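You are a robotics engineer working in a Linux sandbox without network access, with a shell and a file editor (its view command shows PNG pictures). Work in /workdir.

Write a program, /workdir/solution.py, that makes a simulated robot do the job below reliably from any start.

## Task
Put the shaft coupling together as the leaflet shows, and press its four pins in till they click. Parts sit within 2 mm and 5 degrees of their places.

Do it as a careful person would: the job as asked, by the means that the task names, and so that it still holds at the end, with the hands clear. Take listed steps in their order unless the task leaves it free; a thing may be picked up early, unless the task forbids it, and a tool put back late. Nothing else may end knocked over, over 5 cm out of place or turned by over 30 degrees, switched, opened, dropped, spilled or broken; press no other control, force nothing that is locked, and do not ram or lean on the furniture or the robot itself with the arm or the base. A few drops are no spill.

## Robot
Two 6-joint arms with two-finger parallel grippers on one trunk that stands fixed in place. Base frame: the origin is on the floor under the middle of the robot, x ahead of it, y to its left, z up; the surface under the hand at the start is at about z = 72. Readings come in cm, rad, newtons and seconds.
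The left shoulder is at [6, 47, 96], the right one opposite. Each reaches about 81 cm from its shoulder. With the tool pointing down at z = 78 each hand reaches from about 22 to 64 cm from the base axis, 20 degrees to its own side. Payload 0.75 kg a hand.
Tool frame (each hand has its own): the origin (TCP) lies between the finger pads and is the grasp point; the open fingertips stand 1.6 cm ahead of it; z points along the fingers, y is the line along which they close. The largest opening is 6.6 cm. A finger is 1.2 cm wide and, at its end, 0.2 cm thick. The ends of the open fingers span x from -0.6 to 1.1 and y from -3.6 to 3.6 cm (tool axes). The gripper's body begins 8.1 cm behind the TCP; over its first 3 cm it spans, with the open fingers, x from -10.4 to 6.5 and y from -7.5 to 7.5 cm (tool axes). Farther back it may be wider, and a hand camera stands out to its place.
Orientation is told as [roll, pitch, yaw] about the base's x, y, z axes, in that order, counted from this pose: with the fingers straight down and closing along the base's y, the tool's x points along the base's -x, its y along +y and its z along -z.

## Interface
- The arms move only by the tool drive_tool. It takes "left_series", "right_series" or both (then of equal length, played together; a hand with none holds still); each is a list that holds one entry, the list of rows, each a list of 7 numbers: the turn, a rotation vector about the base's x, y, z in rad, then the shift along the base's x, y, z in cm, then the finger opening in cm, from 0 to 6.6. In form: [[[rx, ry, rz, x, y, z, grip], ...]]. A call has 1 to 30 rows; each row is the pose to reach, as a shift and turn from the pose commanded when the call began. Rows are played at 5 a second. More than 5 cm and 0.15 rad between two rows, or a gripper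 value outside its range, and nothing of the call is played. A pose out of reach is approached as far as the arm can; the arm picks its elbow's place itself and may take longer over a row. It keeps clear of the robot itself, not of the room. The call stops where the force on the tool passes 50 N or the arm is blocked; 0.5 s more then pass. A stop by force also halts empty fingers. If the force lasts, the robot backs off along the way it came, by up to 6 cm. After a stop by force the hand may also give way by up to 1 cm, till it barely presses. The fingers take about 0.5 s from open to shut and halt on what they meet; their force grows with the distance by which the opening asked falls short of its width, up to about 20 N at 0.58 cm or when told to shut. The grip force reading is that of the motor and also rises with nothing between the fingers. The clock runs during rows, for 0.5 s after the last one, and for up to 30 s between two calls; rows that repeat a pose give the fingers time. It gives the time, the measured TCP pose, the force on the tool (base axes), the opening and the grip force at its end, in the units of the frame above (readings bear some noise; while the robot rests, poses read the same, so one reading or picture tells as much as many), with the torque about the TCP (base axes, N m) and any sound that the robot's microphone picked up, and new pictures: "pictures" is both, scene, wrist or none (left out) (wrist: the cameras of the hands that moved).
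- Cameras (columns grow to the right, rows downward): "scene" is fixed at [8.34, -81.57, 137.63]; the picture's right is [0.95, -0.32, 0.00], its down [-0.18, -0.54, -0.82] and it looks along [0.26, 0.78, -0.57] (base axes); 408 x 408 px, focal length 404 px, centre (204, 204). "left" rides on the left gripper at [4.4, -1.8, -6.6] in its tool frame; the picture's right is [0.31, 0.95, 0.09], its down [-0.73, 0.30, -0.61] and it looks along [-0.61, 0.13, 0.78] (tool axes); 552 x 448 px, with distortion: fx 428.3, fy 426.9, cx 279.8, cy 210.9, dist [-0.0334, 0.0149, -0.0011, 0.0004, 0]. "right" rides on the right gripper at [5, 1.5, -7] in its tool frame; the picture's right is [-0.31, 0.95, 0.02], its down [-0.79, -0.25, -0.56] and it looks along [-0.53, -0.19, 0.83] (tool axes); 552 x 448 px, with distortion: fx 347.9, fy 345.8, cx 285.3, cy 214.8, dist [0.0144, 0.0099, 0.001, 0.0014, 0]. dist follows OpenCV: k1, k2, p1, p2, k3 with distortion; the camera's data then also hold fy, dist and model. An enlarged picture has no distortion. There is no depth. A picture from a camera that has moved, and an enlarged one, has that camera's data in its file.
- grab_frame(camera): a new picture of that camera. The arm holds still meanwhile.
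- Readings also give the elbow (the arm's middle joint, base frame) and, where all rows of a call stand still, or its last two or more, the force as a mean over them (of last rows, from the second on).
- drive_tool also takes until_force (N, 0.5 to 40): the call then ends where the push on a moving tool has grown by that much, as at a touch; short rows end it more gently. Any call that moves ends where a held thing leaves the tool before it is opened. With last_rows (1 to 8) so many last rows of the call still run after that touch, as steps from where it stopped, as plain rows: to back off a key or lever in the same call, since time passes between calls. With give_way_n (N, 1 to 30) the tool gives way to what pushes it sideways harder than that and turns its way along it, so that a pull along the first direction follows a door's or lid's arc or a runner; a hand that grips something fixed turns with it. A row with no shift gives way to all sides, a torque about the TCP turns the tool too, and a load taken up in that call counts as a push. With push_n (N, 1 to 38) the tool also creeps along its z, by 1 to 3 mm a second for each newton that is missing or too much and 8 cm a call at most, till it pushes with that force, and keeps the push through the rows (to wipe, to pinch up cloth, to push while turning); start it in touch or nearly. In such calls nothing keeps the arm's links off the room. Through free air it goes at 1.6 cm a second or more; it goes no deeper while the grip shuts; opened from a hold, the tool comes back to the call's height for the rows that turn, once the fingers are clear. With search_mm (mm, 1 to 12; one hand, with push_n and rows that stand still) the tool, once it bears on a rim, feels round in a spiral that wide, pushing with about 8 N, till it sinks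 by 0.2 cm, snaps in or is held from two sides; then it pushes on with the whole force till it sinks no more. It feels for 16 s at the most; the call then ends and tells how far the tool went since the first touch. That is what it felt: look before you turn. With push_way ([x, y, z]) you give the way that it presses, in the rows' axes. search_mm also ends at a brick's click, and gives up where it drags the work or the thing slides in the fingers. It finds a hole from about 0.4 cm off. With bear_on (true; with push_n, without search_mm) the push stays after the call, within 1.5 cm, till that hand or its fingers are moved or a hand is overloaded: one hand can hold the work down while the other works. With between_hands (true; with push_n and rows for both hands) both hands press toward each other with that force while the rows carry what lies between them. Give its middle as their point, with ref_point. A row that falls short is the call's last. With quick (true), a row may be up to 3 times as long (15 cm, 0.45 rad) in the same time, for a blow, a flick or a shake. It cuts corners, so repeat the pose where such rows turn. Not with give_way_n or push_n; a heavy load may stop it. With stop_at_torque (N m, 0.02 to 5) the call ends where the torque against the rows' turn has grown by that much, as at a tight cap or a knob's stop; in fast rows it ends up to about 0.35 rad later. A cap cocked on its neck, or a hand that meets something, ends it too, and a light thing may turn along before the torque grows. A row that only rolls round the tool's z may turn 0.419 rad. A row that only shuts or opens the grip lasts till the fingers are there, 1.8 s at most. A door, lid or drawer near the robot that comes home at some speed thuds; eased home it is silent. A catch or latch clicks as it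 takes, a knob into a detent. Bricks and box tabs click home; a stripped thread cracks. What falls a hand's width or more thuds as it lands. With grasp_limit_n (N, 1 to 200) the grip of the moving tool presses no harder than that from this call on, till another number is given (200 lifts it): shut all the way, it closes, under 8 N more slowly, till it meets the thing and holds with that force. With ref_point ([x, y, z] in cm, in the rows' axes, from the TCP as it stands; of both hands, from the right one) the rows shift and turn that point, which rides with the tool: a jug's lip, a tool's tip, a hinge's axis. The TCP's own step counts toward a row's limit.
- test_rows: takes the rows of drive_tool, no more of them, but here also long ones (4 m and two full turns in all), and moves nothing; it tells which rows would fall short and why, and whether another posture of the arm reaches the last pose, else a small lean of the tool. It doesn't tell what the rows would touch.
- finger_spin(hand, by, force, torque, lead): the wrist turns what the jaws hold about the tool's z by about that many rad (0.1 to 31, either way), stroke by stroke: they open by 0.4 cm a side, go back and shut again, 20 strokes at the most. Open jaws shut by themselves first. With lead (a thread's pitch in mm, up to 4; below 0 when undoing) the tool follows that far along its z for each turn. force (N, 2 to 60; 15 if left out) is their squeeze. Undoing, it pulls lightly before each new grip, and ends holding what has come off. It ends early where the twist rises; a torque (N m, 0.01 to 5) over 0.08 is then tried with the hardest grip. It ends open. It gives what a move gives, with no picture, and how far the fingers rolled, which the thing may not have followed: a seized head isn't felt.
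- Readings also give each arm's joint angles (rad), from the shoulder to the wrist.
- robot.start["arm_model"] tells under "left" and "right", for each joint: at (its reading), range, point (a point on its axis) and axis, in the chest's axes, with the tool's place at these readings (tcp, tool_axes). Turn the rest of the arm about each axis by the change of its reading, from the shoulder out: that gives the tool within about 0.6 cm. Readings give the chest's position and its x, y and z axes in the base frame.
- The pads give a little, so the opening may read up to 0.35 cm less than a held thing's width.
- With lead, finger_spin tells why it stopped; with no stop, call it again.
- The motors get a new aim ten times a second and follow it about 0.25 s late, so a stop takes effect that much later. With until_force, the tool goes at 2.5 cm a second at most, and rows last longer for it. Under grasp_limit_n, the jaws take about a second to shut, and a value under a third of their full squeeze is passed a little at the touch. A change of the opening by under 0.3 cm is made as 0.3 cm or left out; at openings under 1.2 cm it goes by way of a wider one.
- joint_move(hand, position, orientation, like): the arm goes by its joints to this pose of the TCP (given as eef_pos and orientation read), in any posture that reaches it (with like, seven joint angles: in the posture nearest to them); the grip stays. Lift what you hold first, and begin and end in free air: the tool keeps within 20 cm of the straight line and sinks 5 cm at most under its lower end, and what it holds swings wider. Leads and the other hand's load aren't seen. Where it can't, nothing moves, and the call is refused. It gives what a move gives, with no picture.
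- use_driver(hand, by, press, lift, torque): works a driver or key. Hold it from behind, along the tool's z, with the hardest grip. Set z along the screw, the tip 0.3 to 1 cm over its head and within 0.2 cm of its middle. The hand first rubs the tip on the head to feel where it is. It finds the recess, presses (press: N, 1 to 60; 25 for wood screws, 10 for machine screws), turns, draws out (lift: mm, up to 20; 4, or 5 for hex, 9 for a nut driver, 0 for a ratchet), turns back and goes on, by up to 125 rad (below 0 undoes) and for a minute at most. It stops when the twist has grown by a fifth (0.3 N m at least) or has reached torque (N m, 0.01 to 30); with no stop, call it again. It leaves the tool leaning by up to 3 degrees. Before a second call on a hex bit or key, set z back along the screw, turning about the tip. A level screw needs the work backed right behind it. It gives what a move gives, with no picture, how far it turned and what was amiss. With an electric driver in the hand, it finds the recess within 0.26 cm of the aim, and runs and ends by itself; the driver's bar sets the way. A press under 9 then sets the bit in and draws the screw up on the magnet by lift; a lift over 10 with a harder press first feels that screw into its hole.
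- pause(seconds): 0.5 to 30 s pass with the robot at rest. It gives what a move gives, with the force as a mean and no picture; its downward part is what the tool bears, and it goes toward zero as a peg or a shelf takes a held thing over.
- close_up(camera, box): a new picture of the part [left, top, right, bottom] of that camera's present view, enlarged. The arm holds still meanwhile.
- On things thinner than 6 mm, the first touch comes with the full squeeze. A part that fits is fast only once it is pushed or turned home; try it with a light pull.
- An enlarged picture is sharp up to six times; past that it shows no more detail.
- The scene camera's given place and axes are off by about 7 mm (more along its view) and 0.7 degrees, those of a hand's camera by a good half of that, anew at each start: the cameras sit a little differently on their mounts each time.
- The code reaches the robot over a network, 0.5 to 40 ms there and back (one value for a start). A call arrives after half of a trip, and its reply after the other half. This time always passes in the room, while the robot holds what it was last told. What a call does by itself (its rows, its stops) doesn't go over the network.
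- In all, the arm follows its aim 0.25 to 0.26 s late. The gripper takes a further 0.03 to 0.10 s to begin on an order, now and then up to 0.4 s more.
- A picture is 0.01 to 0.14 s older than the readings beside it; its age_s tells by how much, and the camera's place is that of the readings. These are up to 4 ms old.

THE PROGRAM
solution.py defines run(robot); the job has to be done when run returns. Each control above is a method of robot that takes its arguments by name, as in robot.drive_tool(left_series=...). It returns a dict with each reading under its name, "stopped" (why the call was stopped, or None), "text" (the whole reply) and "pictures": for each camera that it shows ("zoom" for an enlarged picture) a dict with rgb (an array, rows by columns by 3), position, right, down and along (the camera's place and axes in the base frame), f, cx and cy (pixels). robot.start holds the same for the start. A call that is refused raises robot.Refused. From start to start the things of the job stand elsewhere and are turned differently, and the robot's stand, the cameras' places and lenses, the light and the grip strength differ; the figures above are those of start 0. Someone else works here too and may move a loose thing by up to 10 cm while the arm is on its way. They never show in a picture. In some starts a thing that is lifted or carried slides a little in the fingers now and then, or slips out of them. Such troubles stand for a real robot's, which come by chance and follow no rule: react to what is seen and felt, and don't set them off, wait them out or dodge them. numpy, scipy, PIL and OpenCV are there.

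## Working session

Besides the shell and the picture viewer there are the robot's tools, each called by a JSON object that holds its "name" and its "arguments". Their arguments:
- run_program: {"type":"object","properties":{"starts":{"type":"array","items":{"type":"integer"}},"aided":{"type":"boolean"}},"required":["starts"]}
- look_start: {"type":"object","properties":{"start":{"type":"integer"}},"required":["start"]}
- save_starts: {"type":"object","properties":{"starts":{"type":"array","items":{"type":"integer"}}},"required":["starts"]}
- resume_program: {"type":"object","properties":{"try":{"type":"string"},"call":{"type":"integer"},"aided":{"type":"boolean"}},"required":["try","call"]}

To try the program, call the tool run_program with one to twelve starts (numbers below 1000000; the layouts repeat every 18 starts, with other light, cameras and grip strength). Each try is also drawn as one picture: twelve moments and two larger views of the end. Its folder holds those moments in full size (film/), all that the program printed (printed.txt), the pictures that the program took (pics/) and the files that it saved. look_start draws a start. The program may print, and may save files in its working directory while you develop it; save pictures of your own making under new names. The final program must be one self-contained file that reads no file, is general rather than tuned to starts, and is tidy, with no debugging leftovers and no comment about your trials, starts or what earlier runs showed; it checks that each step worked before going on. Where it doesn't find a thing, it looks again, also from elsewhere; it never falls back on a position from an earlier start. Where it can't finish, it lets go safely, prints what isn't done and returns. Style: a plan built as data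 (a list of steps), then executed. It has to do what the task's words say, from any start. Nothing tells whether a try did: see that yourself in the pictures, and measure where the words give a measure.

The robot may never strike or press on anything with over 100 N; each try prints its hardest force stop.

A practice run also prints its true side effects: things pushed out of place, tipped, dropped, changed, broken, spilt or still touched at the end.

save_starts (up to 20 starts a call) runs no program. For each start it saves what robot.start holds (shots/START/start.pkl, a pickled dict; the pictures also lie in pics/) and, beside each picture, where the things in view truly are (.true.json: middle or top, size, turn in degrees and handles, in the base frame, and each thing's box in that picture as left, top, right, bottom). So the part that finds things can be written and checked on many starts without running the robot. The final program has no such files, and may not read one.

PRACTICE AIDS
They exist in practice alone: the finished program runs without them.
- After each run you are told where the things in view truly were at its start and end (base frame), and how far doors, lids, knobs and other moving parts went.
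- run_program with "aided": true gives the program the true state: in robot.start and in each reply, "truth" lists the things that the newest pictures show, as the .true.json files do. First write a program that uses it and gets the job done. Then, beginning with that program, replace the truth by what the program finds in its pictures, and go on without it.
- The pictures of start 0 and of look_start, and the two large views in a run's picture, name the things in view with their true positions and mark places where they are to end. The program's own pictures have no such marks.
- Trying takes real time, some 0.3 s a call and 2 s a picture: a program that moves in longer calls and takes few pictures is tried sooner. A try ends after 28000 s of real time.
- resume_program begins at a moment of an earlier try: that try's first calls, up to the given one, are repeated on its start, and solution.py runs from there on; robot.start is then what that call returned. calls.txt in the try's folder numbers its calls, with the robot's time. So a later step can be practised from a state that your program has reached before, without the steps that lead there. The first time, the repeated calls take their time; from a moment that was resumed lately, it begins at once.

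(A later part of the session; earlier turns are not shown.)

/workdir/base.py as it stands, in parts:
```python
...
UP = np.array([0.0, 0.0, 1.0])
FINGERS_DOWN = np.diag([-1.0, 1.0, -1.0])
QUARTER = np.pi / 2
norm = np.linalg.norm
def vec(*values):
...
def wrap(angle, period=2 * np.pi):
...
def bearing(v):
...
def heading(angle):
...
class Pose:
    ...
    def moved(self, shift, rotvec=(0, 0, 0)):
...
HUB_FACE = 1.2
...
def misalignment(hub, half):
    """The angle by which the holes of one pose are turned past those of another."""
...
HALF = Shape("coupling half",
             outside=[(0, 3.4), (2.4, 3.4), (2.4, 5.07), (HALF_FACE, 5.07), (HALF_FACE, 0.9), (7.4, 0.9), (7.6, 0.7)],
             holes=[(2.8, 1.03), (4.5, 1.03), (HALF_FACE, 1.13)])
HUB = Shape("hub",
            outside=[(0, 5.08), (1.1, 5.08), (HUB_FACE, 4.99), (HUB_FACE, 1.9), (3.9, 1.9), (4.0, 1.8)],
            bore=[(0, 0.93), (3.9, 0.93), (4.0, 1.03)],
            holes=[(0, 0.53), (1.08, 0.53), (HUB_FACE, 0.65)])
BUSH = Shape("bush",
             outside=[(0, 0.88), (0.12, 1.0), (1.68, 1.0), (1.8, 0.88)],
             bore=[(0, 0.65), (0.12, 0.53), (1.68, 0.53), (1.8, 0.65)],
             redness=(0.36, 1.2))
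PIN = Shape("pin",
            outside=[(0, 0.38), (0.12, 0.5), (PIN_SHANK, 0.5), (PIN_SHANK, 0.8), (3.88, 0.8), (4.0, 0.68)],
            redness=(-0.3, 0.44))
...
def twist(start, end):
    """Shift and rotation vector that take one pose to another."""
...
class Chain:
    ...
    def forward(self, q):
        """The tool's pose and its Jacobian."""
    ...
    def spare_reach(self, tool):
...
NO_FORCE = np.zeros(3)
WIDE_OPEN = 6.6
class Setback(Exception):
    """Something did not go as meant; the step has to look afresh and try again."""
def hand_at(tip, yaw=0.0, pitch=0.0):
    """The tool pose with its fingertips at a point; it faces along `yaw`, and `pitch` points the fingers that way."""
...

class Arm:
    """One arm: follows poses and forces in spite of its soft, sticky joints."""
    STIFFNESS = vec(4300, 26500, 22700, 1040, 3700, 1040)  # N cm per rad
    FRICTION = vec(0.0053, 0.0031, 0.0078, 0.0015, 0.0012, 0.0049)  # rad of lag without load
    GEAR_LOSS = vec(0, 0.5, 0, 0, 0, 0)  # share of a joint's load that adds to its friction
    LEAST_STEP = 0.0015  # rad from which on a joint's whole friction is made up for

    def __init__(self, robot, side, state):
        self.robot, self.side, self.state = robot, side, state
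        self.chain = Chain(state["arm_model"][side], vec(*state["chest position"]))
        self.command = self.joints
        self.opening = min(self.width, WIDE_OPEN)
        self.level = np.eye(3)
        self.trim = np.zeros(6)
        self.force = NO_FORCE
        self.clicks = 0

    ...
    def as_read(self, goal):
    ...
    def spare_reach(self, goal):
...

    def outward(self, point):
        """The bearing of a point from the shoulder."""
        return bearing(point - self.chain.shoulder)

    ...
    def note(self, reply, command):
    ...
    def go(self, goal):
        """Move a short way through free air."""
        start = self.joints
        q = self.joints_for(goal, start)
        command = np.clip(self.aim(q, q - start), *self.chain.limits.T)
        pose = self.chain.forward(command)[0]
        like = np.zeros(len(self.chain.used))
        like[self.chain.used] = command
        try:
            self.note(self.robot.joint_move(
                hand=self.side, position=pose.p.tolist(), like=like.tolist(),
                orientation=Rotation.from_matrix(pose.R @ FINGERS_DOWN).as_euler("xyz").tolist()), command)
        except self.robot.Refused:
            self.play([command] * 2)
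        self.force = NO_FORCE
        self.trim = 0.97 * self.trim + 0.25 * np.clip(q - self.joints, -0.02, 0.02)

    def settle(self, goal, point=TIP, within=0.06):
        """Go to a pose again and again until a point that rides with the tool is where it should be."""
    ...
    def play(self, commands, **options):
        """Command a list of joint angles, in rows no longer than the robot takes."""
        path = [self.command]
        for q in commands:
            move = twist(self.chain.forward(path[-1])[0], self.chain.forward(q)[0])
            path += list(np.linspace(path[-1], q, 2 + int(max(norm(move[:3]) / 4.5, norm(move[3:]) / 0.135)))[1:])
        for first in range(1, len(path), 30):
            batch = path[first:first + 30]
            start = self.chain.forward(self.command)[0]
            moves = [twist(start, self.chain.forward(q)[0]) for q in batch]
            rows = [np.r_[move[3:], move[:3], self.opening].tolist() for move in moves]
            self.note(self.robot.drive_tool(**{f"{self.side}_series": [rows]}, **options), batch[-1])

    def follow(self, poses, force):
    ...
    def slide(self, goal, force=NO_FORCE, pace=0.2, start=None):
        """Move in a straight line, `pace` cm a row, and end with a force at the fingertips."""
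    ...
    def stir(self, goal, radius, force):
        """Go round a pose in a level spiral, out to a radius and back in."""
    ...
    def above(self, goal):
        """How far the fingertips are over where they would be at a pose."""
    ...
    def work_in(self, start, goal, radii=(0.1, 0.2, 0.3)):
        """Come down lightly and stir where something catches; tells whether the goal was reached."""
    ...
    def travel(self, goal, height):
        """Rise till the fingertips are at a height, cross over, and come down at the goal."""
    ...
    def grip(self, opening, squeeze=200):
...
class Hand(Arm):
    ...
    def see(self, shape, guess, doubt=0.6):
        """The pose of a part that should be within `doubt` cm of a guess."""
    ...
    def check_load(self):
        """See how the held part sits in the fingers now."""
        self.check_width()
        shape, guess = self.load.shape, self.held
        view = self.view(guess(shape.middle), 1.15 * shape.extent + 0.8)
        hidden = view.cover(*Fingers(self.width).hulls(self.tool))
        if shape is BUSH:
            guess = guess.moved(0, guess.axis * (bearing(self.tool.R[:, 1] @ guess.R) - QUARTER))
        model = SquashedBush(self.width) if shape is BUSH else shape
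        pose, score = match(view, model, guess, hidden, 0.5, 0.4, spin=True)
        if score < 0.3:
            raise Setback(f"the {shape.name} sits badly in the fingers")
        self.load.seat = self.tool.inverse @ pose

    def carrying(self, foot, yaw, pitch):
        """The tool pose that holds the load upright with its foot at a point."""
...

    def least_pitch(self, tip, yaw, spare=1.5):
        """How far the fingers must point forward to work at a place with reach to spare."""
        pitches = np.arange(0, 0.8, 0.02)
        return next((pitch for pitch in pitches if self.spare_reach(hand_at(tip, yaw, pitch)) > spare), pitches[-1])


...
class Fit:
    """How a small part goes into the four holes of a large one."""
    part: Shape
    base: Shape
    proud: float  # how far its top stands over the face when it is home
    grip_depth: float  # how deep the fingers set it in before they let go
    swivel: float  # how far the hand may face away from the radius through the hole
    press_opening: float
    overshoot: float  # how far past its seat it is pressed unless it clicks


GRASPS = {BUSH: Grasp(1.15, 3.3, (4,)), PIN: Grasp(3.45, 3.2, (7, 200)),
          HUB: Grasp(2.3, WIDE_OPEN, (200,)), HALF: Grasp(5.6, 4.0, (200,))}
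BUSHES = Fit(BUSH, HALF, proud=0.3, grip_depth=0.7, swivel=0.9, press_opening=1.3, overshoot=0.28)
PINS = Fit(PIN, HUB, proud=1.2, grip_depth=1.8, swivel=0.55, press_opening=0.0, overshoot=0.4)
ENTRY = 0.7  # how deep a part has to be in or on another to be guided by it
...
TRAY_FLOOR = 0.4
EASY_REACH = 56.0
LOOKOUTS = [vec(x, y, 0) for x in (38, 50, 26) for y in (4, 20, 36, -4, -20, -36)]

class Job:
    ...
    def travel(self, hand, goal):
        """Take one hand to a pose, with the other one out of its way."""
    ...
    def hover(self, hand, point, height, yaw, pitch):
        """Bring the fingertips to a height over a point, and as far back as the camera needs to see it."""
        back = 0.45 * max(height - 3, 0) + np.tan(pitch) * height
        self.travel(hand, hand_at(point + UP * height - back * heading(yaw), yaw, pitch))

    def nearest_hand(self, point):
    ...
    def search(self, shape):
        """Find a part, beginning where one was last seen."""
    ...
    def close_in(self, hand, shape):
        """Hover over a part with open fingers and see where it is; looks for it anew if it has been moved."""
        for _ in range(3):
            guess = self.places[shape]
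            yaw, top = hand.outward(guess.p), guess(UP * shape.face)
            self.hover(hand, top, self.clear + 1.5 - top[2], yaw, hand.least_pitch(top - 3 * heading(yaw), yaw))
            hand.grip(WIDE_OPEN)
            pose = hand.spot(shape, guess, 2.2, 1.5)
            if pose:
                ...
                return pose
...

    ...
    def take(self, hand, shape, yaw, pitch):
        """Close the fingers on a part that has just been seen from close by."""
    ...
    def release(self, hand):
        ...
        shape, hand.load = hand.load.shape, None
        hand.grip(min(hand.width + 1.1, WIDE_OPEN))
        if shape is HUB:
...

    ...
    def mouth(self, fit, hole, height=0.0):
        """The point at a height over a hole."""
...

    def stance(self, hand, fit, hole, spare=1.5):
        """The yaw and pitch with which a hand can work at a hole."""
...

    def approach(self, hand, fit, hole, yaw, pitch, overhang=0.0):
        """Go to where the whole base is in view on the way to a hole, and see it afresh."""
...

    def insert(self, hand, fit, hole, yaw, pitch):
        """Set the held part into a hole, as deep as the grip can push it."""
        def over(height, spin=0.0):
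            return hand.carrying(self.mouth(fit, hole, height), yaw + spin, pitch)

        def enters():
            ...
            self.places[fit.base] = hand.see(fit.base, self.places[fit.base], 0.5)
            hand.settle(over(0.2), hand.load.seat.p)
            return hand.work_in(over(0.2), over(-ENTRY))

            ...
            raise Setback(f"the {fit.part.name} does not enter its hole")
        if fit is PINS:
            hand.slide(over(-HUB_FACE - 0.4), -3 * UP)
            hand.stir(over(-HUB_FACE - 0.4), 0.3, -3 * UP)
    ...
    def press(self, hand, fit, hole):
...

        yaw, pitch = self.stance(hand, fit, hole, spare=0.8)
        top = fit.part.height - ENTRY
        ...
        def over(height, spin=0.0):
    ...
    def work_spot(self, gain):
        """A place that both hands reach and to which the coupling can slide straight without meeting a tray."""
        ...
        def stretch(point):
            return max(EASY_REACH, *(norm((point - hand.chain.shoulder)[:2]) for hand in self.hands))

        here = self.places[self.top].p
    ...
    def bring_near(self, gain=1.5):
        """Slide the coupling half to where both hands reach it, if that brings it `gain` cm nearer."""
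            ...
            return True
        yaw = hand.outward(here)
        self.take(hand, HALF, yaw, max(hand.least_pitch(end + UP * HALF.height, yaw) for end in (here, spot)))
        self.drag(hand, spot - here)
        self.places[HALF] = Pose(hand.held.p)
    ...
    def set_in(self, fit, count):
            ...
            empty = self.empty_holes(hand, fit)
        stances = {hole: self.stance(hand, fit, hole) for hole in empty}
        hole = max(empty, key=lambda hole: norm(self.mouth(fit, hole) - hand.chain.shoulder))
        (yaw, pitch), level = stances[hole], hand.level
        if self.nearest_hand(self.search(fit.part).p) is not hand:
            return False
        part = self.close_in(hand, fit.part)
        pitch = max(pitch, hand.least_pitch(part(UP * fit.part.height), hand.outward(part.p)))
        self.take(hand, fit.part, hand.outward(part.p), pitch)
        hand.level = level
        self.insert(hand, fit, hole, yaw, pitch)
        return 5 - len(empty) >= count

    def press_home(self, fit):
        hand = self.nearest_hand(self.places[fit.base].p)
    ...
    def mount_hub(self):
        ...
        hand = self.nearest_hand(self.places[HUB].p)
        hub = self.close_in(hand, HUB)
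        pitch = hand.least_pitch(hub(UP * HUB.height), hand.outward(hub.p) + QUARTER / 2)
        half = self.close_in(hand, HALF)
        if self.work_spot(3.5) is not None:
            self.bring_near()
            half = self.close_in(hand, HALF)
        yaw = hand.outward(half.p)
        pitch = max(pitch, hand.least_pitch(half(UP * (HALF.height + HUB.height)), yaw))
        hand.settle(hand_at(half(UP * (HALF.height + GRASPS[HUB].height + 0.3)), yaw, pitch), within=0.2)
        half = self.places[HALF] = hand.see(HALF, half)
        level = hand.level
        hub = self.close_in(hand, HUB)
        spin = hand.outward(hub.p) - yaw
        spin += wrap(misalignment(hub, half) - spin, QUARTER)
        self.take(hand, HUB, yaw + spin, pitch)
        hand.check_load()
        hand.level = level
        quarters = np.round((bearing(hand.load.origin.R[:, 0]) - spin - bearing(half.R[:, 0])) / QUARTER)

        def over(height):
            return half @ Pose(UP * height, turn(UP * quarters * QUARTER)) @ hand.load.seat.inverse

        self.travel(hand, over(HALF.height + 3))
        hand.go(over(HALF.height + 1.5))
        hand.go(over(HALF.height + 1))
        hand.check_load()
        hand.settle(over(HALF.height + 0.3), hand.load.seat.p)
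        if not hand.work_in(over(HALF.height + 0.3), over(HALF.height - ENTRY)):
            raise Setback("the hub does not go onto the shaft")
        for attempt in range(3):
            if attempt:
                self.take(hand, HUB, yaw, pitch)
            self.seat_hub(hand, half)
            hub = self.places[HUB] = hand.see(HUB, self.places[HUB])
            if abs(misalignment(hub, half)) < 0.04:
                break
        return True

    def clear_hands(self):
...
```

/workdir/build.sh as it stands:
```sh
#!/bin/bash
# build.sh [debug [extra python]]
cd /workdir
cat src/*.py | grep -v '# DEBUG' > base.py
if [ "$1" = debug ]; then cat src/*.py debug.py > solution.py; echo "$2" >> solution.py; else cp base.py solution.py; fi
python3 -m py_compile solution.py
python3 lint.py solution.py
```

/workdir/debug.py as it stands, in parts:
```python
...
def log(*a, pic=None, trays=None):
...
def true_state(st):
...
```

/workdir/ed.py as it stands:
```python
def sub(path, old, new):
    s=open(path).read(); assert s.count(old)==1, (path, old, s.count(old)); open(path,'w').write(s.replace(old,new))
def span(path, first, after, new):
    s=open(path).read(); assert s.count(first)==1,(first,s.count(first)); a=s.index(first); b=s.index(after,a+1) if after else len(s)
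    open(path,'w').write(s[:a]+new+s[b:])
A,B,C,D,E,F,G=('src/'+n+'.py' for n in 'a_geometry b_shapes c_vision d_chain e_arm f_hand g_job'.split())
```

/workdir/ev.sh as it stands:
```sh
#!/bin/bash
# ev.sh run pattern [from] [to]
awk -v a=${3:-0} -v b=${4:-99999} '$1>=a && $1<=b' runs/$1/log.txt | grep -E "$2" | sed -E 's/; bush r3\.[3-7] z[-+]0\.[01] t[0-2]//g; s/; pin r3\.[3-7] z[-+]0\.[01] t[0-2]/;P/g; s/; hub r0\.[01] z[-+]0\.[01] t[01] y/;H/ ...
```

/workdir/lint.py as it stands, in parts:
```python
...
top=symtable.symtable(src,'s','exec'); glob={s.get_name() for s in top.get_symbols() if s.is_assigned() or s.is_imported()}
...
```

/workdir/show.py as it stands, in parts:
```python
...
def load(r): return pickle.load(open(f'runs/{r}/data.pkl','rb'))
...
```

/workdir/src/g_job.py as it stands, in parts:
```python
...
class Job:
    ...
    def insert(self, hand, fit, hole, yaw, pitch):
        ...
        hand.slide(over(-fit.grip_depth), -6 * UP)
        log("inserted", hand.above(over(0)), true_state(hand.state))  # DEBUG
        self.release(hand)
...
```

{"name": "run_program", "arguments": {"starts": [0], "aided": true}}

```text
start 0: the program ran to its end; ended at 16 s after 170 calls; force stops 0; side effects: none; picture: runs/025_start0/film.png
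truly, at the start (base frame, cm): coupling half middle [32.0, -2.9, 75.8], turned -50.0 degrees; coupling hub middle [37.3, -22.1, 74.4], turned -140.0 degrees; rubber bush middle [24.4, -18.1, 73.3], turned 38.0 degrees; rubber bush middle [27.0, -24.7, 73.3], turned -86.0 degrees; rubber bush middle [27.9, -28.9, 73.3], turned 54.0 degrees; rubber bush middle [28.6, -33.5, 73.3], turned 22.0 degrees; coupling pin middle [32.7, 30.0, 74.4], turned 12.0 degrees; coupling pin middle [34.9, 22.3, 74.4], turned -179.0 degrees; coupling pin middle [43.2, 30.0, 74.4], turned 86.0 degrees; coupling pin middle [45.9, 23.9, 74.4], turned 94.0 degrees; coupling pin tray middle [39.6, 26.4, 73.0], turned -80.0 degrees; flapped carton near flap middle [59.3, 5.7, 81.4], turned to 186.0 degrees (shut 0.0, open 186.0); coupling bush tray middle [32.2, -25.7, 72.7], turned -78.0 degrees; shaft coupling leaflet middle [61.1, -27.6, 85.3], turned -92.0 degrees; steel sleeve middle [65.0, 37.4, 79.0], turned 101.0 degrees; steel sleeve middle [67.3, 35.8, 79.5], turned 48.0 degrees
truly, at the end (base frame, cm): coupling half middle [32.0, -2.9, 75.8], turned -50.0 degrees; coupling hub middle [37.3, -22.1, 74.4], turned -140.0 degrees; rubber bush middle [24.4, -18.1, 73.3], turned 38.0 degrees; rubber bush middle [27.0, -24.7, 73.3], turned -86.0 degrees; rubber bush middle [27.9, -28.9, 73.3], turned 54.0 degrees; rubber bush middle [28.6, -33.5, 73.3], turned 22.0 degrees; coupling pin middle [32.7, 30.0, 74.4], turned 12.0 degrees; coupling pin middle [34.9, 22.3, 74.4], turned -179.0 degrees; coupling pin middle [43.2, 30.0, 74.4], turned 86.0 degrees; coupling pin middle [45.9, 23.9, 74.4], turned 94.0 degrees; coupling bush tray middle [32.2, -25.7, 72.7], turned -78.0 degrees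; shaft coupling leaflet middle [61.1, -27.6, 85.3], turned -92.0 degrees; coupling pin tray middle [39.6, 26.4, 73.0], turned -80.0 degrees; flapped carton near flap middle [59.3, 5.7, 81.4], turned to 186.0 degrees (shut 0.0, open 186.0); steel sleeve middle [65.0, 37.4, 79.0], turned 101.0 degrees; steel sleeve middle [67.3, 35.8, 79.5], turned 48.0 degrees
truly, parts that move: flapped carton near flap turns from 0 (shut) to 186 (open) degrees: 186 at the start, 186 to 186 on the way, 186 at the end; flapped carton right flap turns from 0 (shut) to 178 (open) degrees: 165.4 at the start, 165.4 to 165.4 on the way, 165.4 at the end
dict_keys(['stopped', 'text', 'left hand would fall short', 'truth']) left hand would fall short: row 14, 15, 16, 17, 18, 19, 20, 21, 22, 23, 24, 25, 26, 27, 28, 29, 30 (row 14: the arm would meet the robot's body; short by 0.4 cm and 0.0 rad; no clear posture reaches the last pose from here)
left 18 73 0 -60:24.5 -30:22.5 0:23.5 15:23.5 30:23.5 45:23.5 60:24.5 75:25.0 90:24.5 120:25.0
left 18 73 -0.2 -60:23.5 -30:21.0 0:21.0 15:21.5 30:21.0 45:22.0 60:23.5 75:24.5 90:24.5 120:26.0
left 18 73 0.3 -60:26.0 -30:25.0 0:26.0 15:26.0 30:25.5 45:25.5 60:26.0 75:25.5 90:24.5 120:23.5
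left 18 76 0 -60:23.5 -30:22.5 0:20.0 15:21.0 30:22.5 45:23.5 60:23.5 75:23.5 90:23.5 120:24.0
left 18 80 0 -60:22.0 -30:21.0 0:18.5 15:20.0 30:21.0 45:21.5 60:22.0 75:22.5 90:22.0 120:22.5
left 18 85 0 -60:None -30:None 0:None 15:None 30:None 45:None 60:None 75:None 90:None 120:None
left 35 73 0 -60:24.5 -30:22.5 0:23.5 15:23.5 30:23.5 45:23.5 60:24.5 75:25.0 90:24.5 120:25.0
left 0 73 0 -60:24.5 -30:22.5 0:23.5 15:23.5 30:23.5 45:23.5 60:24.5 75:25.0 90:24.5 120:25.0
dict_keys(['stopped', 'text', 'right hand would fall short', 'truth']) right hand would fall short: row 14, 15, 16, 17, 18, 19, 20, 21, 22, 23, 24, 25, 26, 27, 28, 29, 30 (row 14: the arm would meet the robot's body; short by 0.4 cm and 0.0 rad; no clear posture reaches the last pose from here)
right 18 73 0 -60:24.5 -30:22.5 0:23.5 15:23.5 30:23.5 45:23.5 60:24.5 75:25.0 90:24.5 120:25.0
right 18 73 -0.2 -60:23.5 -30:21.0 0:21.0 15:21.5 30:21.0 45:22.0 60:23.5 75:24.5 90:24.5 120:26.0
right 18 73 0.3 -60:26.0 -30:25.0 0:26.0 15:26.0 30:25.5 45:25.5 60:26.0 75:25.5 90:24.5 120:23.5
right 18 76 0 -60:23.5 -30:22.5 0:20.0 15:21.0 30:22.5 45:23.5 60:23.5 75:23.5 90:23.5 120:24.0
right 18 80 0 -60:22.0 -30:21.0 0:18.5 15:20.0 30:21.0 45:21.5 60:22.0 75:22.5 90:22.0 120:22.5
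right 18 85 0 -60:None -30:None 0:None 15:None 30:None 45:None 60:None 75:None 90:None 120:None
right 35 73 0 -60:24.5 -30:22.5 0:23.5 15:23.5 30:23.5 45:23.5 60:24.5 75:25.0 90:24.5 120:25.0
right 0 73 0 -60:24.5 -30:22.5 0:23.5 15:23.5 30:23.5 45:23.5 60:24.5 75:25.0 90:24.5 120:25.0
```

```bash
cd /workdir && ./ev.sh 024_start0 "." 80 107 | cut -c1-120; python3 - <<'EOF'
import json,glob,collections
m=collections.defaultdict(list)
for f in glob.glob('shots/*/pics/*.true.json'):
    s=int(f.split('/')[1])
    d=json.load(open(f)); d=d['things'] if isinstance(d,dict) and 'things' in d else d
    for t in d:
        if t['name'] in('rubber bush','coupling pin','coupling hub','coupling half'): m[t['name']].append((round(t['centre'][0],1),s))
for k,v in m.items():
    v=sorted(set(v)); print(k,v[:8],v[-4:])
EOF
```

```text
82 spot bush 0.81 [28.63 -33.5 72.66] off [0.21 -0.71 -0.05] lean [1.13 0.26]
82 stance 1 [59.68 0.]
85 spot bush 0.79 [28.74 -33.57 72.6] off [0.17 -0.33 -0.06] lean [1.32 0.6]
89 took bush 1.79 [0.18 0.03 2.75] [0. -0. -1.]
93 spot half 0.81 [34.75 -0.07 72.36] off [-0.19 0.05 -0.03] lean [-0.17 -0.07]
97 load bush 0.80 [0.1 0. 2.62] [0.01 0.01 -1.] 1.75
98 spot half 0.84 [34.62 -0.04 72.38] off [-0.15 0.07 0.02] lean [-0. -0.04]
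101 work in 0.10 [0.09 -0. 0.27] T 35.1,-0.2/-49/0; bush r3.4 z+1.2 t15
102 work in 0.20 [0.06 -0.14 -0.04] T 35.2,-0.3/-49/0; bush r3.4 z+1.1 t16
103 stirred -0.79 T 35.2,-0.4/-49/0; bush r3.4 z+1.1 t24
104 inserted -0.80 T 35.2,-0.4/-49/0; bush r3.4 z+1.1 t24
107 released T 35.2,-0.4/-49/0; bush r3.4 z+1.1 t24
107 ===== set bush 2 into the half
coupling half [(31.8, 3), (31.8, 21), (32.0, 0), (32.0, 18), (32.6, 10), (32.6, 28), (35.0, 2), (35.0, 20)] [(49.9, 24), (54.7, 5), (54.7, 23), (54.7, 41)]
coupling hub [(27.4, 2), (27.4, 20), (30.3, 12), (30.3, 30), (32.2, 4), (32.2, 22), (34.9, 17), (34.9, 35)] [(51.0, 9), (51.0, 27), (55.5, 6), (55.5, 24)]
rubber bush [(22.5, 26), (24.2, 26), (24.4, 0), (24.4, 18), (25.1, 8), (25.1, 26), (25.3, 17), (26.2, 8)] [(44.0, 4), (44.0, 22), (45.6, 6), (45.6, 24)]
coupling pin [(22.9, 11), (22.9, 29), (24.5, 11), (24.5, 29), (26.7, 10), (26.7, 28), (27.3, 16), (27.3, 34)] [(54.8, 6), (54.8, 24), (55.1, 6), (55.1, 24)]
```

```bash
cd /workdir && grep -v "fall short: row" runs/025_start0/log.txt | sed -n 1,3p | cut -c1-300; python3 - <<'EOF'
import pickle,numpy as np
np.set_printoptions(precision=2,suppress=True)
s=pickle.load(open('shots/0/start.pkl','rb'))
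m=s['arm_model']['left']
for k in m: print(k,np.round(m[k],2).tolist())
EOF
```

```text
0 left 18 85 0 -60 every row is in reach
0 left 18 85 0 -30 every row is in reach
0 left 18 85 0 0 every row is in reach
at [0.74, 0.25, 0.0, 1.45, -0.0, 1.47, 0.73]
range [[-3.05, 3.05], [-1.82, 1.22], [0.0, 0.0], [0.03, 3.11], [-3.05, 3.05], [-1.83, 2.2], [-3.05, 3.05]]
point [[6.0, 47.0, -4.8], [6.0, 47.0, 0.0], [6.0, 47.0, 0.0], [15.69, 38.22, 27.65], [30.39, 24.9, 25.1], [37.74, 18.24, 23.82], [37.55, 18.42, 13.35]]
axis [[0.0, 0.0, -1.0], [0.67, 0.74, 0.0], [0.0, 0.0, 0.0], [0.67, 0.74, 0.0], [-0.74, 0.67, 0.13], [0.67, 0.74, 0.0], [0.02, -0.02, 1.0]]Traceback (most recent call last):
  File "<stdin>", line 5, in <module>
    return _wrapfunc(a, 'round', decimals=decimals, out=out)
    return _wrapit(obj, method, *args, **kwds)
    result = getattr(arr, method)(*args, **kwds)
numpy._core._exceptions._UFuncOutputCastingError: Cannot cast ufunc 'multiply' output from dtype('float64') to dtype('bool') with casting rule 'same_kind'
```

```bash
cd /workdir && python3 - <<'EOF'
from ed import *
sub(G,'''            hand.settle(over(0.2), hand.load.seat.p)
            return hand.work_in(over(0.2), over(-ENTRY))''','''            hand.grip(0)
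            if fit is BUSHES: seat = hand.load.seat; hand.check_load(); hand.load.seat = seat  # DEBUG
            hand.settle(over(0.2), hand.load.seat.p)
            return hand.work_in(over(0.2), over(-fit.entry))''')
span(G,'''        if fit is PINS:
            hand.slide(over(-HUB_FACE''','''        log("inserted"''','''        for force, radius in fit.pushes:
            hand.slide(over(-fit.grip_depth), -force * UP)
            hand.stir(over(-fit.grip_depth), radius, -force * UP)
            log("pushed", hand.above(over(0)), true_state(hand.state))  # DEBUG
            if hand.above(over(-fit.grip_depth)) < 0:
                break
''')
sub(G,'''    grip_depth: float  # how deep the fingers set it in before they let go
''','''    entry: float  # how deep it goes in lightly
    grip_depth: float  # how deep the fingers push it before they let go
    pushes: tuple  # the forces (N) with which they do so, each with the radius of its stirring
''')
span(G,'BUSHES = Fit','ENTRY =','''BUSHES = Fit(BUSH, HALF, proud=0.3, entry=0.3, grip_depth=0.75, pushes=((3, 0.15), (8, 0.1), (13, 0.1), (17, 0.1)),
             swivel=0.9, press_opening=1.3, overshoot=0.28)
PINS = Fit(PIN, HUB, proud=1.2, entry=0.7, grip_depth=1.7, pushes=((3, 0.3), (8, 0.1)),
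           swivel=0.55, press_opening=0.0, overshoot=0.4)
''')
sub(G,'hand.grip(min(hand.width + 1.1, WIDE_OPEN))','hand.grip(shape.grip_width + 1.0)')
sub(F,'if score < 0.3:','if score < 0.2:')
EOF
./build.sh debug "del PLAN[6:]"
```

```text
(no output)
```

{"name": "run_program", "arguments": {"starts": [13,6], "aided": true}}

```text
start 13: the program ran to its end; ended at 316 s after 249 calls; force stops 0; side effects: none; picture: runs/026_start13/film.png
truly, at the start (base frame, cm): coupling half middle [47.1, -15.3, 75.9], turned -12.0 degrees; coupling hub middle [43.6, 8.0, 74.5], turned -30.0 degrees; rubber bush middle [33.5, 18.4, 73.4], turned 39.0 degrees; rubber bush middle [34.5, 10.7, 73.4], turned 116.0 degrees; rubber bush middle [33.0, 6.6, 73.4], turned -31.0 degrees; rubber bush middle [34.2, 3.0, 73.4], turned 105.0 degrees; coupling pin middle [31.9, -37.5, 74.5], turned -77.0 degrees; coupling pin middle [32.9, -45.5, 74.5], turned -148.0 degrees; coupling pin middle [41.2, -36.5, 74.5], turned -72.0 degrees; coupling pin middle [42.5, -46.1, 74.5], turned 150.0 degrees; coupling bush tray middle [40.6, 9.3, 72.8], turned -88.0 degrees; coupling pin tray middle [38.6, -43.0, 73.1], turned -90.0 degrees; flapped carton near flap middle [64.3, -9.2, 81.4], turned to 186.0 degrees (shut 0.0, open 186.0); shaft coupling leaflet middle [65.8, -43.2, 85.3], turned -90.0 degrees; steel sleeve middle [64.2, 17.5, 78.7], turned 46.0 degrees; rusty steel sleeve middle [67.4, 16.6, 81.3], turned -159.0 degrees
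truly, at the end (base frame, cm): coupling half middle [32.1, -8.7, 75.9], turned 1.0 degrees; coupling hub middle [43.6, 8.0, 74.5], turned -30.0 degrees; rubber bush middle [29.6, -11.1, 77.0], turned 2.0 degrees; rubber bush middle [34.6, -11.1, 77.0], turned 100.0 degrees; rubber bush middle [34.5, -6.2, 77.0], turned -58.0 degrees; rubber bush middle [29.6, -6.2, 77.0], turned 98.0 degrees; coupling pin middle [31.9, -37.5, 74.5], turned -77.0 degrees; coupling pin middle [32.9, -45.5, 74.5], turned -148.0 degrees; coupling pin middle [41.2, -36.5, 74.5], turned -72.0 degrees; coupling pin middle [42.5, -46.1, 74.5], turned 150.0 degrees; coupling bush tray middle [40.6, 9.3, 72.8], turned -88.0 degrees; coupling pin tray middle [38.6, -43.0, 73.1], turned -90.0 degrees; flapped carton near flap middle [64.3, -9.2, 81.4], turned to 186.0 degrees (shut 0.0, open 186.0); shaft coupling leaflet middle [65.8, -43.2, 85.3], turned -90.0 degrees; steel sleeve middle [64.2, 17.5, 78.7], turned 46.0 degrees; rusty steel sleeve middle [67.4, 16.6, 81.3], turned -159.0 degrees
truly, parts that move: flapped carton near flap turns from 0 (shut) to 186 (open) degrees: 186 at the start, 186 to 186 on the way, 186 at the end
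clicks 0 time 315.6
T half[32.1, -8.7, 75.9]/1/0; bush r3.5 z+0.9 t3; bush r3.5 z+0.9 t2; bush r3.5 z+0.9 t0; bush r3.5 z+0.9 t1
calls 249 real 412 cpu 9

start 6: the program ran to its end; ended at 299 s after 228 calls; force stops 0; side effects: none; picture: runs/026_start6/film.png
truly, at the start (base frame, cm): coupling half middle [49.9, -8.1, 76.2], turned -56.0 degrees; coupling hub middle [55.5, -36.9, 74.8], turned 38.0 degrees; rubber bush middle [43.0, -27.3, 73.7], turned 67.0 degrees; rubber bush middle [45.6, -34.0, 73.7], turned -48.0 degrees; rubber bush middle [43.8, -38.9, 73.7], turned -147.0 degrees; rubber bush middle [43.5, -44.1, 73.7], turned 38.0 degrees; coupling pin middle [45.1, 21.5, 74.8], turned -160.0 degrees; coupling pin middle [45.3, 11.9, 74.8], turned -138.0 degrees; coupling pin middle [54.8, 23.6, 74.8], turned 85.0 degrees; coupling pin middle [55.1, 13.9, 74.8], turned -144.0 degrees; coupling bush tray middle [50.9, -35.7, 73.1], turned -90.0 degrees; coupling pin tray middle [51.6, 17.0, 73.4], turned -81.0 degrees; flapped carton near flap middle [73.1, 1.1, 83.7], turned to 170.2 degrees (shut 0.0, open 186.0); shaft coupling leaflet middle [77.9, -32.6, 85.6], turned -84.0 degrees
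truly, at the end (base frame, cm): coupling half middle [41.2, -3.3, 76.2], turned -58.0 degrees; coupling hub middle [55.5, -36.9, 74.8], turned 38.0 degrees; rubber bush middle [40.4, -6.7, 77.2], turned 89.0 degrees; rubber bush middle [37.8, -2.6, 76.9], turned -31.0 degrees; rubber bush middle [44.6, -4.1, 77.0], turned -130.0 degrees; rubber bush middle [42.0, 0.1, 77.1], turned 90.0 degrees; coupling pin middle [55.1, 13.9, 74.8], turned -144.0 degrees; coupling pin tray middle [51.6, 17.0, 73.4], turned -81.0 degrees; coupling bush tray middle [50.9, -35.7, 73.1], turned -90.0 degrees; flapped carton near flap middle [73.1, 1.1, 83.7], turned to 170.2 degrees (shut 0.0, open 186.0); shaft coupling leaflet middle [77.9, -32.6, 85.6], turned -84.0 degrees
truly, parts that move: flapped carton near flap turns from 0 (shut) to 186 (open) degrees: 170.2 at the start, 170.2 to 170.2 on the way, 170.2 at the end; flapped carton left flap turns from 0 (shut) to 130 (open) degrees: 125.7 at the start, 125.7 to 125.7 on the way, 125.7 at the end
clicks 0 time 298.7
T half[41.2, -3.3, 76.2]/-58/0; bush r3.5 z+0.8 t0; bush r3.5 z+0.5 t0; bush r3.5 z+0.6 t1; bush r3.5 z+0.7 t1
calls 228 real 392 cpu 9
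```

```bash
cd /workdir && python3 ins.py 026_start13 026_start6; ./ev.sh 026_start13 load; ./ev.sh 026_start6 load
```

```text
start13 109 bush wo0.07:1.2t0 pu-0.33:1.1t0 pu-0.39:1.1t0 pu-0.47:1.0t1 pu-0.57:0.9t2 in-0.57:0.9t2 re:0.9t2
start13 156 bush wo-0.04:1.1t0 pu-0.37:1.1t1 pu-0.38:1.1t0 pu-0.49:1.0t1 pu-0.65:0.8t3 in-0.65:0.8t3 re:0.9t3
start13 203 bush wo-0.:1.2t1 pu-0.47:1.1t1 pu-0.49:1.1t1 pu-0.54:1.0t0 pu-0.68:0.9t0 in-0.68:0.9t0 re:0.9t0
start13 249 bush wo0.11:1.3t0 pu-0.41:1.1t0 pu-0.44:1.1t1 pu-0.49:1.0t1 pu-0.63:0.9t2 in-0.63:0.9t2 re:0.9t1
start6 95 bush wo0.04:1.2t1 pu-0.42:1.1t0 pu-0.55:0.9t0 pu-0.63:0.9t1 pu-0.77:0.7t1 in-0.77:0.7t1 re:0.7t1
start6 139 bush wo0.1:1.3t2 pu-0.28:1.2t2 pu-0.60:0.9t1 pu-0.64:0.9t2 pu-0.88:0.6t1 in-0.88:0.6t1 re:0.6t1
start6 183 bush wo-0.04:1.2t0 pu-0.42:1.1t0 pu-0.61:0.9t0 pu-0.66:0.9t0 pu-1.01:0.5t0 in-1.01:0.5t0 re:0.5t0
start6 228 bush wo0.07:1.3t0 pu-0.40:1.1t0 pu-0.53:1.0t0 pu-0.64:0.9t0 pu-0.72:0.8t0 in-0.72:0.8t0 re:0.8t0
89 load bush 0.84 [0.58 -0.01 2.68] [-0.3 -0. -0.95] 1.84
92 load bush 0.67 [0.64 -0.01 2.61] [-0.31 -0.01 -0.95] 1.45
137 load bush 0.83 [0.62 -0.01 2.73] [-0.22 -0. -0.97] 1.85
140 load bush 0.68 [0.69 -0.02 2.63] [-0.23 -0. -0.97] 1.46
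187 load bush 0.81 [0.11 -0.01 2.6] [-0.06 0. -1.] 1.85
190 load bush 0.64 [0.22 -0.02 2.47] [-0.07 -0. -1.] 1.46
230 load bush 0.73 [0.32 -0.01 2.53] [0. -0.01 -1.] 1.80
233 load bush 0.61 [0.34 -0. 2.5] [0. -0.01 -1.] 1.45
79 load bush 0.79 [0.2 0. 2.66] [-0.01 -0. -1.] 1.92
82 load bush 0.60 [0.26 -0.01 2.58] [-0.01 0.01 -1.] 1.54
122 load bush 0.79 [-0. 0. 2.5] [0.01 -0. -1.] 1.90
125 load bush 0.63 [0.27 -0.06 2.17] [-0.05 0.06 -1.] 1.54
166 load bush 0.77 [0.12 -0. 2.58] [0. 0. -1.] 1.87
169 load bush 0.60 [0.16 -0.02 2.5] [0.01 0.02 -1.] 1.54
210 load bush 0.80 [0.18 -0. 2.64] [0. 0. -1.] 1.87
213 load bush 0.58 [0.49 -0.01 2.28] [-0.07 0.03 -1.] 1.52
```

```bash
cd /workdir && python3 - <<'EOF'
from ed import *
# arm
span(E,'''        try:
            self.note(self.robot.joint_move(''','''        self.force = NO_FORCE
        self.trim = 0.97''','''        self.note(self.robot.joint_move(
            hand=self.side, position=pose.p.tolist(), like=like.tolist(),
            orientation=Rotation.from_matrix(pose.R @ FINGERS_DOWN).as_euler("xyz").tolist()), command)
''')
sub(E,'''            start = self.chain.forward(self.command)[0]
            moves = [twist(start, self.chain.forward(q)[0]) for q in batch]
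            rows = [np.r_[move[3:], move[:3], self.opening].tolist() for move in moves]
            self.note(self.robot.drive_tool(**{f"{self.side}_series": [rows]}, **options), batch[-1])
''','''            series = self.series([self.chain.forward(q)[0] for q in batch])
            self.note(self.robot.drive_tool(**series, **options), batch[-1])
''')
sub(E,'''    def outward(''','''    def series(self, poses):
        """The rows that lead from the present command through poses, as the robot's controls take them."""
        moves = [twist(self.chain.forward(self.command)[0], pose) for pose in poses]
        return {f"{self.side}_series": [[np.r_[move[3:], move[:3], self.opening].tolist() for move in moves]]}

    def has_room(self, goal):
        """Whether the hand stays well clear of the robot's body at a pose."""
        reply = self.robot.test_rows(**self.series([self.as_read(goal).moved(vec(-1.3, 0, -0.3))]))
        if "every row" not in reply["text"]: log("room", goal.p, reply["text"])  # DEBUG
        return "body" not in reply["text"]

    def stance(self, tip, yaws, pitches, spare=1.5):
        """The first of the pitches, and with it the first of the yaws, at which the fingertips get to a point."""
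        for pitch in pitches:
            for yaw in yaws:
                if self.spare_reach(hand_at(tip, yaw, pitch)) > spare and self.has_room(hand_at(tip, yaw, pitch)):
                    return yaw, pitch
        raise Setback(f"the {self.side} hand cannot reach {tip.round()}")

    def outward(''')
sub(E,'''

class Arm:''','''

def pitches_from(least):
    """Pitches to try: forward from one on, which reaches farther, then backward, which clears the robot's body."""
    return np.r_[least:0.8:0.04, least - 0.08:-0.5:-0.08]


class Arm:''')
span(F,'\n    def least_pitch',None,'')
# job
sub(G,'''        back = 0.45 * max(height - 3, 0) + np.tan(pitch) * height
        self.travel(hand, hand_at(point + UP * height - back * heading(yaw), yaw, pitch))
''','''        for rise in height + np.arange(0, 10, 1.5):
            back = 0.45 * max(rise - 3, 0) + np.tan(pitch) * rise
            goal = hand_at(point + UP * rise - back * heading(yaw), yaw, pitch)
            if hand.has_room(goal):
                break
        self.travel(hand, goal)
''')
sub(G,'''            yaw, top = hand.outward(guess.p), guess(UP * shape.face)
            self.hover(hand, top, self.clear + 1.5 - top[2], yaw, hand.least_pitch(top - 3 * heading(yaw), yaw))
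''','''            yaw, top = hand.outward(guess.p), guess(UP * shape.face)
            pitch = max(norm((top - hand.chain.shoulder)[:2]) - EASY_REACH - 6, 0) / hand.chain.hand_length
            self.hover(hand, top, self.clear + 1.5 - top[2], yaw, min(pitch, 0.7))
''')
span(G,'    def stance(','    def approach(','''    def stance(self, hand, fit, hole, pitches, spare=1.5):
        """The yaw and pitch with which a hand can work at a hole."""
        point = self.mouth(fit, hole, fit.part.height)
        radius = bearing(point - self.places[fit.base].p)
        yaws = hand.outward(point) + vec(*sorted(np.linspace(-2.4, 2.4, 25), key=abs))
        return hand.stance(point, yaws[np.abs(wrap(yaws - radius, np.pi)) < fit.swivel], pitches, spare)

''')
span(G,'        def over(height, spin=0.0):\n            return hand.carrying','        for force, radius in','''        def over(height):
            return hand.carrying(self.mouth(fit, hole, height), yaw, pitch)

        self.approach(hand, fit, hole, yaw, pitch, GRASPS[fit.part].height)
        hand.go(over(4.0))
        for attempt in range(3):
            hand.slide(over(1.0), pace=1.0)
            if attempt:
                hand.grip(0, GRASPS[fit.part].squeezes[-1])
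            hand.go(over(0.9))
            hand.check_load()
            self.places[fit.base] = hand.see(fit.base, self.places[fit.base], 0.5)
            hand.grip(0)
            hand.settle(over(0.2), hand.load.seat.p)
            if hand.work_in(over(0.2), over(-fit.entry)):
                break
        else:
            raise Setback(f"the {fit.part.name} does not enter its hole")
''')
sub(G,'entry=0.3, grip_depth=0.75, pushes=((3, 0.15), (8, 0.1), (13, 0.1), (17, 0.1))','entry=0.35, grip_depth=0.75, pushes=((3, 0.15), (10, 0.1), (17, 0.1))')
sub(G,'self.stance(hand, fit, hole, spare=0.8)','self.stance(hand, fit, hole, pitches_from(0), spare=0.8)')
sub(G,'''            return max(EASY_REACH, *(norm((point - hand.chain.shoulder)[:2]) for hand in self.hands))
''','''            farthest = max(norm((point - hand.chain.shoulder)[:2]) for hand in self.hands)
            return max(farthest - EASY_REACH, 0) + 2 * max(ELBOW_ROOM - point[0], 0)
''')
sub(G,'EASY_REACH = 56.0\n','EASY_REACH = 56.0  # from a shoulder, with the fingers straight down\nELBOW_ROOM = 29.5  # the least x of the coupling at which the hands get all round it\n')
sub(G,'''        yaw = hand.outward(here)
        self.take(hand, HALF, yaw, max(hand.least_pitch(end + UP * HALF.height, yaw) for end in (here, spot)))
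''','''        yaw, pitch = hand.outward(here), 0.0
        for end in (spot, here):
            yaw, pitch = hand.stance(end + UP * GRASPS[HALF].height, (yaw, 0.0), pitches_from(pitch))
        self.take(hand, HALF, yaw, pitch)
''')
span(G,'        stances = {hole:','        return 5 - len(empty)','''        hole = max(empty, key=lambda hole: norm(self.mouth(fit, hole) - hand.chain.shoulder))
        pitch, level = self.stance(hand, fit, hole, pitches_from(0))[1], hand.level
        if self.nearest_hand(self.search(fit.part).p) is not hand:
            return False
        tip = self.close_in(hand, fit.part)(UP * GRASPS[fit.part].height)
        pick_yaw, pitch = hand.stance(tip, (hand.outward(tip), 0.0), pitches_from(pitch))
        yaw, pitch = self.stance(hand, fit, hole, [pitch], spare=1.0)
        log("stance", hole, np.degrees([pick_yaw, yaw, pitch]))  # DEBUG
        self.take(hand, fit.part, pick_yaw, pitch)
        hand.level = level
        self.insert(hand, fit, hole, yaw, pitch)
''')
span(G,'''        hub = self.close_in(hand, HUB)
        pitch = hand.least_pitch''','''        def over(height):
            return half @''','''        hub = self.close_in(hand, HUB)
        half = self.close_in(hand, HALF)
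        if self.work_spot(3.5) is not None:
            self.bring_near()
            half = self.close_in(hand, HALF)
        tip, over_shaft = hub(UP * GRASPS[HUB].height), half(UP * (HALF.height + GRASPS[HUB].height + 0.3))
        yaw, pitch = hand.stance(over_shaft, [hand.outward(half.p)], pitches_from(0))
        square = hand.outward(tip) + wrap(yaw + misalignment(hub, half) - hand.outward(tip), QUARTER)
        pick_yaw, pitch = hand.stance(tip, (square, wrap(square, QUARTER)), pitches_from(pitch))
        hand.settle(hand_at(over_shaft, yaw, pitch), within=0.2)
        half = self.places[HALF] = hand.see(HALF, half)
        level = hand.level
        if norm(self.close_in(hand, HUB).p - hub.p) > 2:
            return False
        self.take(hand, HUB, pick_yaw, pitch)
        hand.check_load()
        hand.level = level
        quarters = np.round((bearing(hand.load.origin.R[:, 0]) + yaw - pick_yaw - bearing(half.R[:, 0])) / QUARTER)

''')
EOF
./build.sh debug
```

```text
(no output)
```

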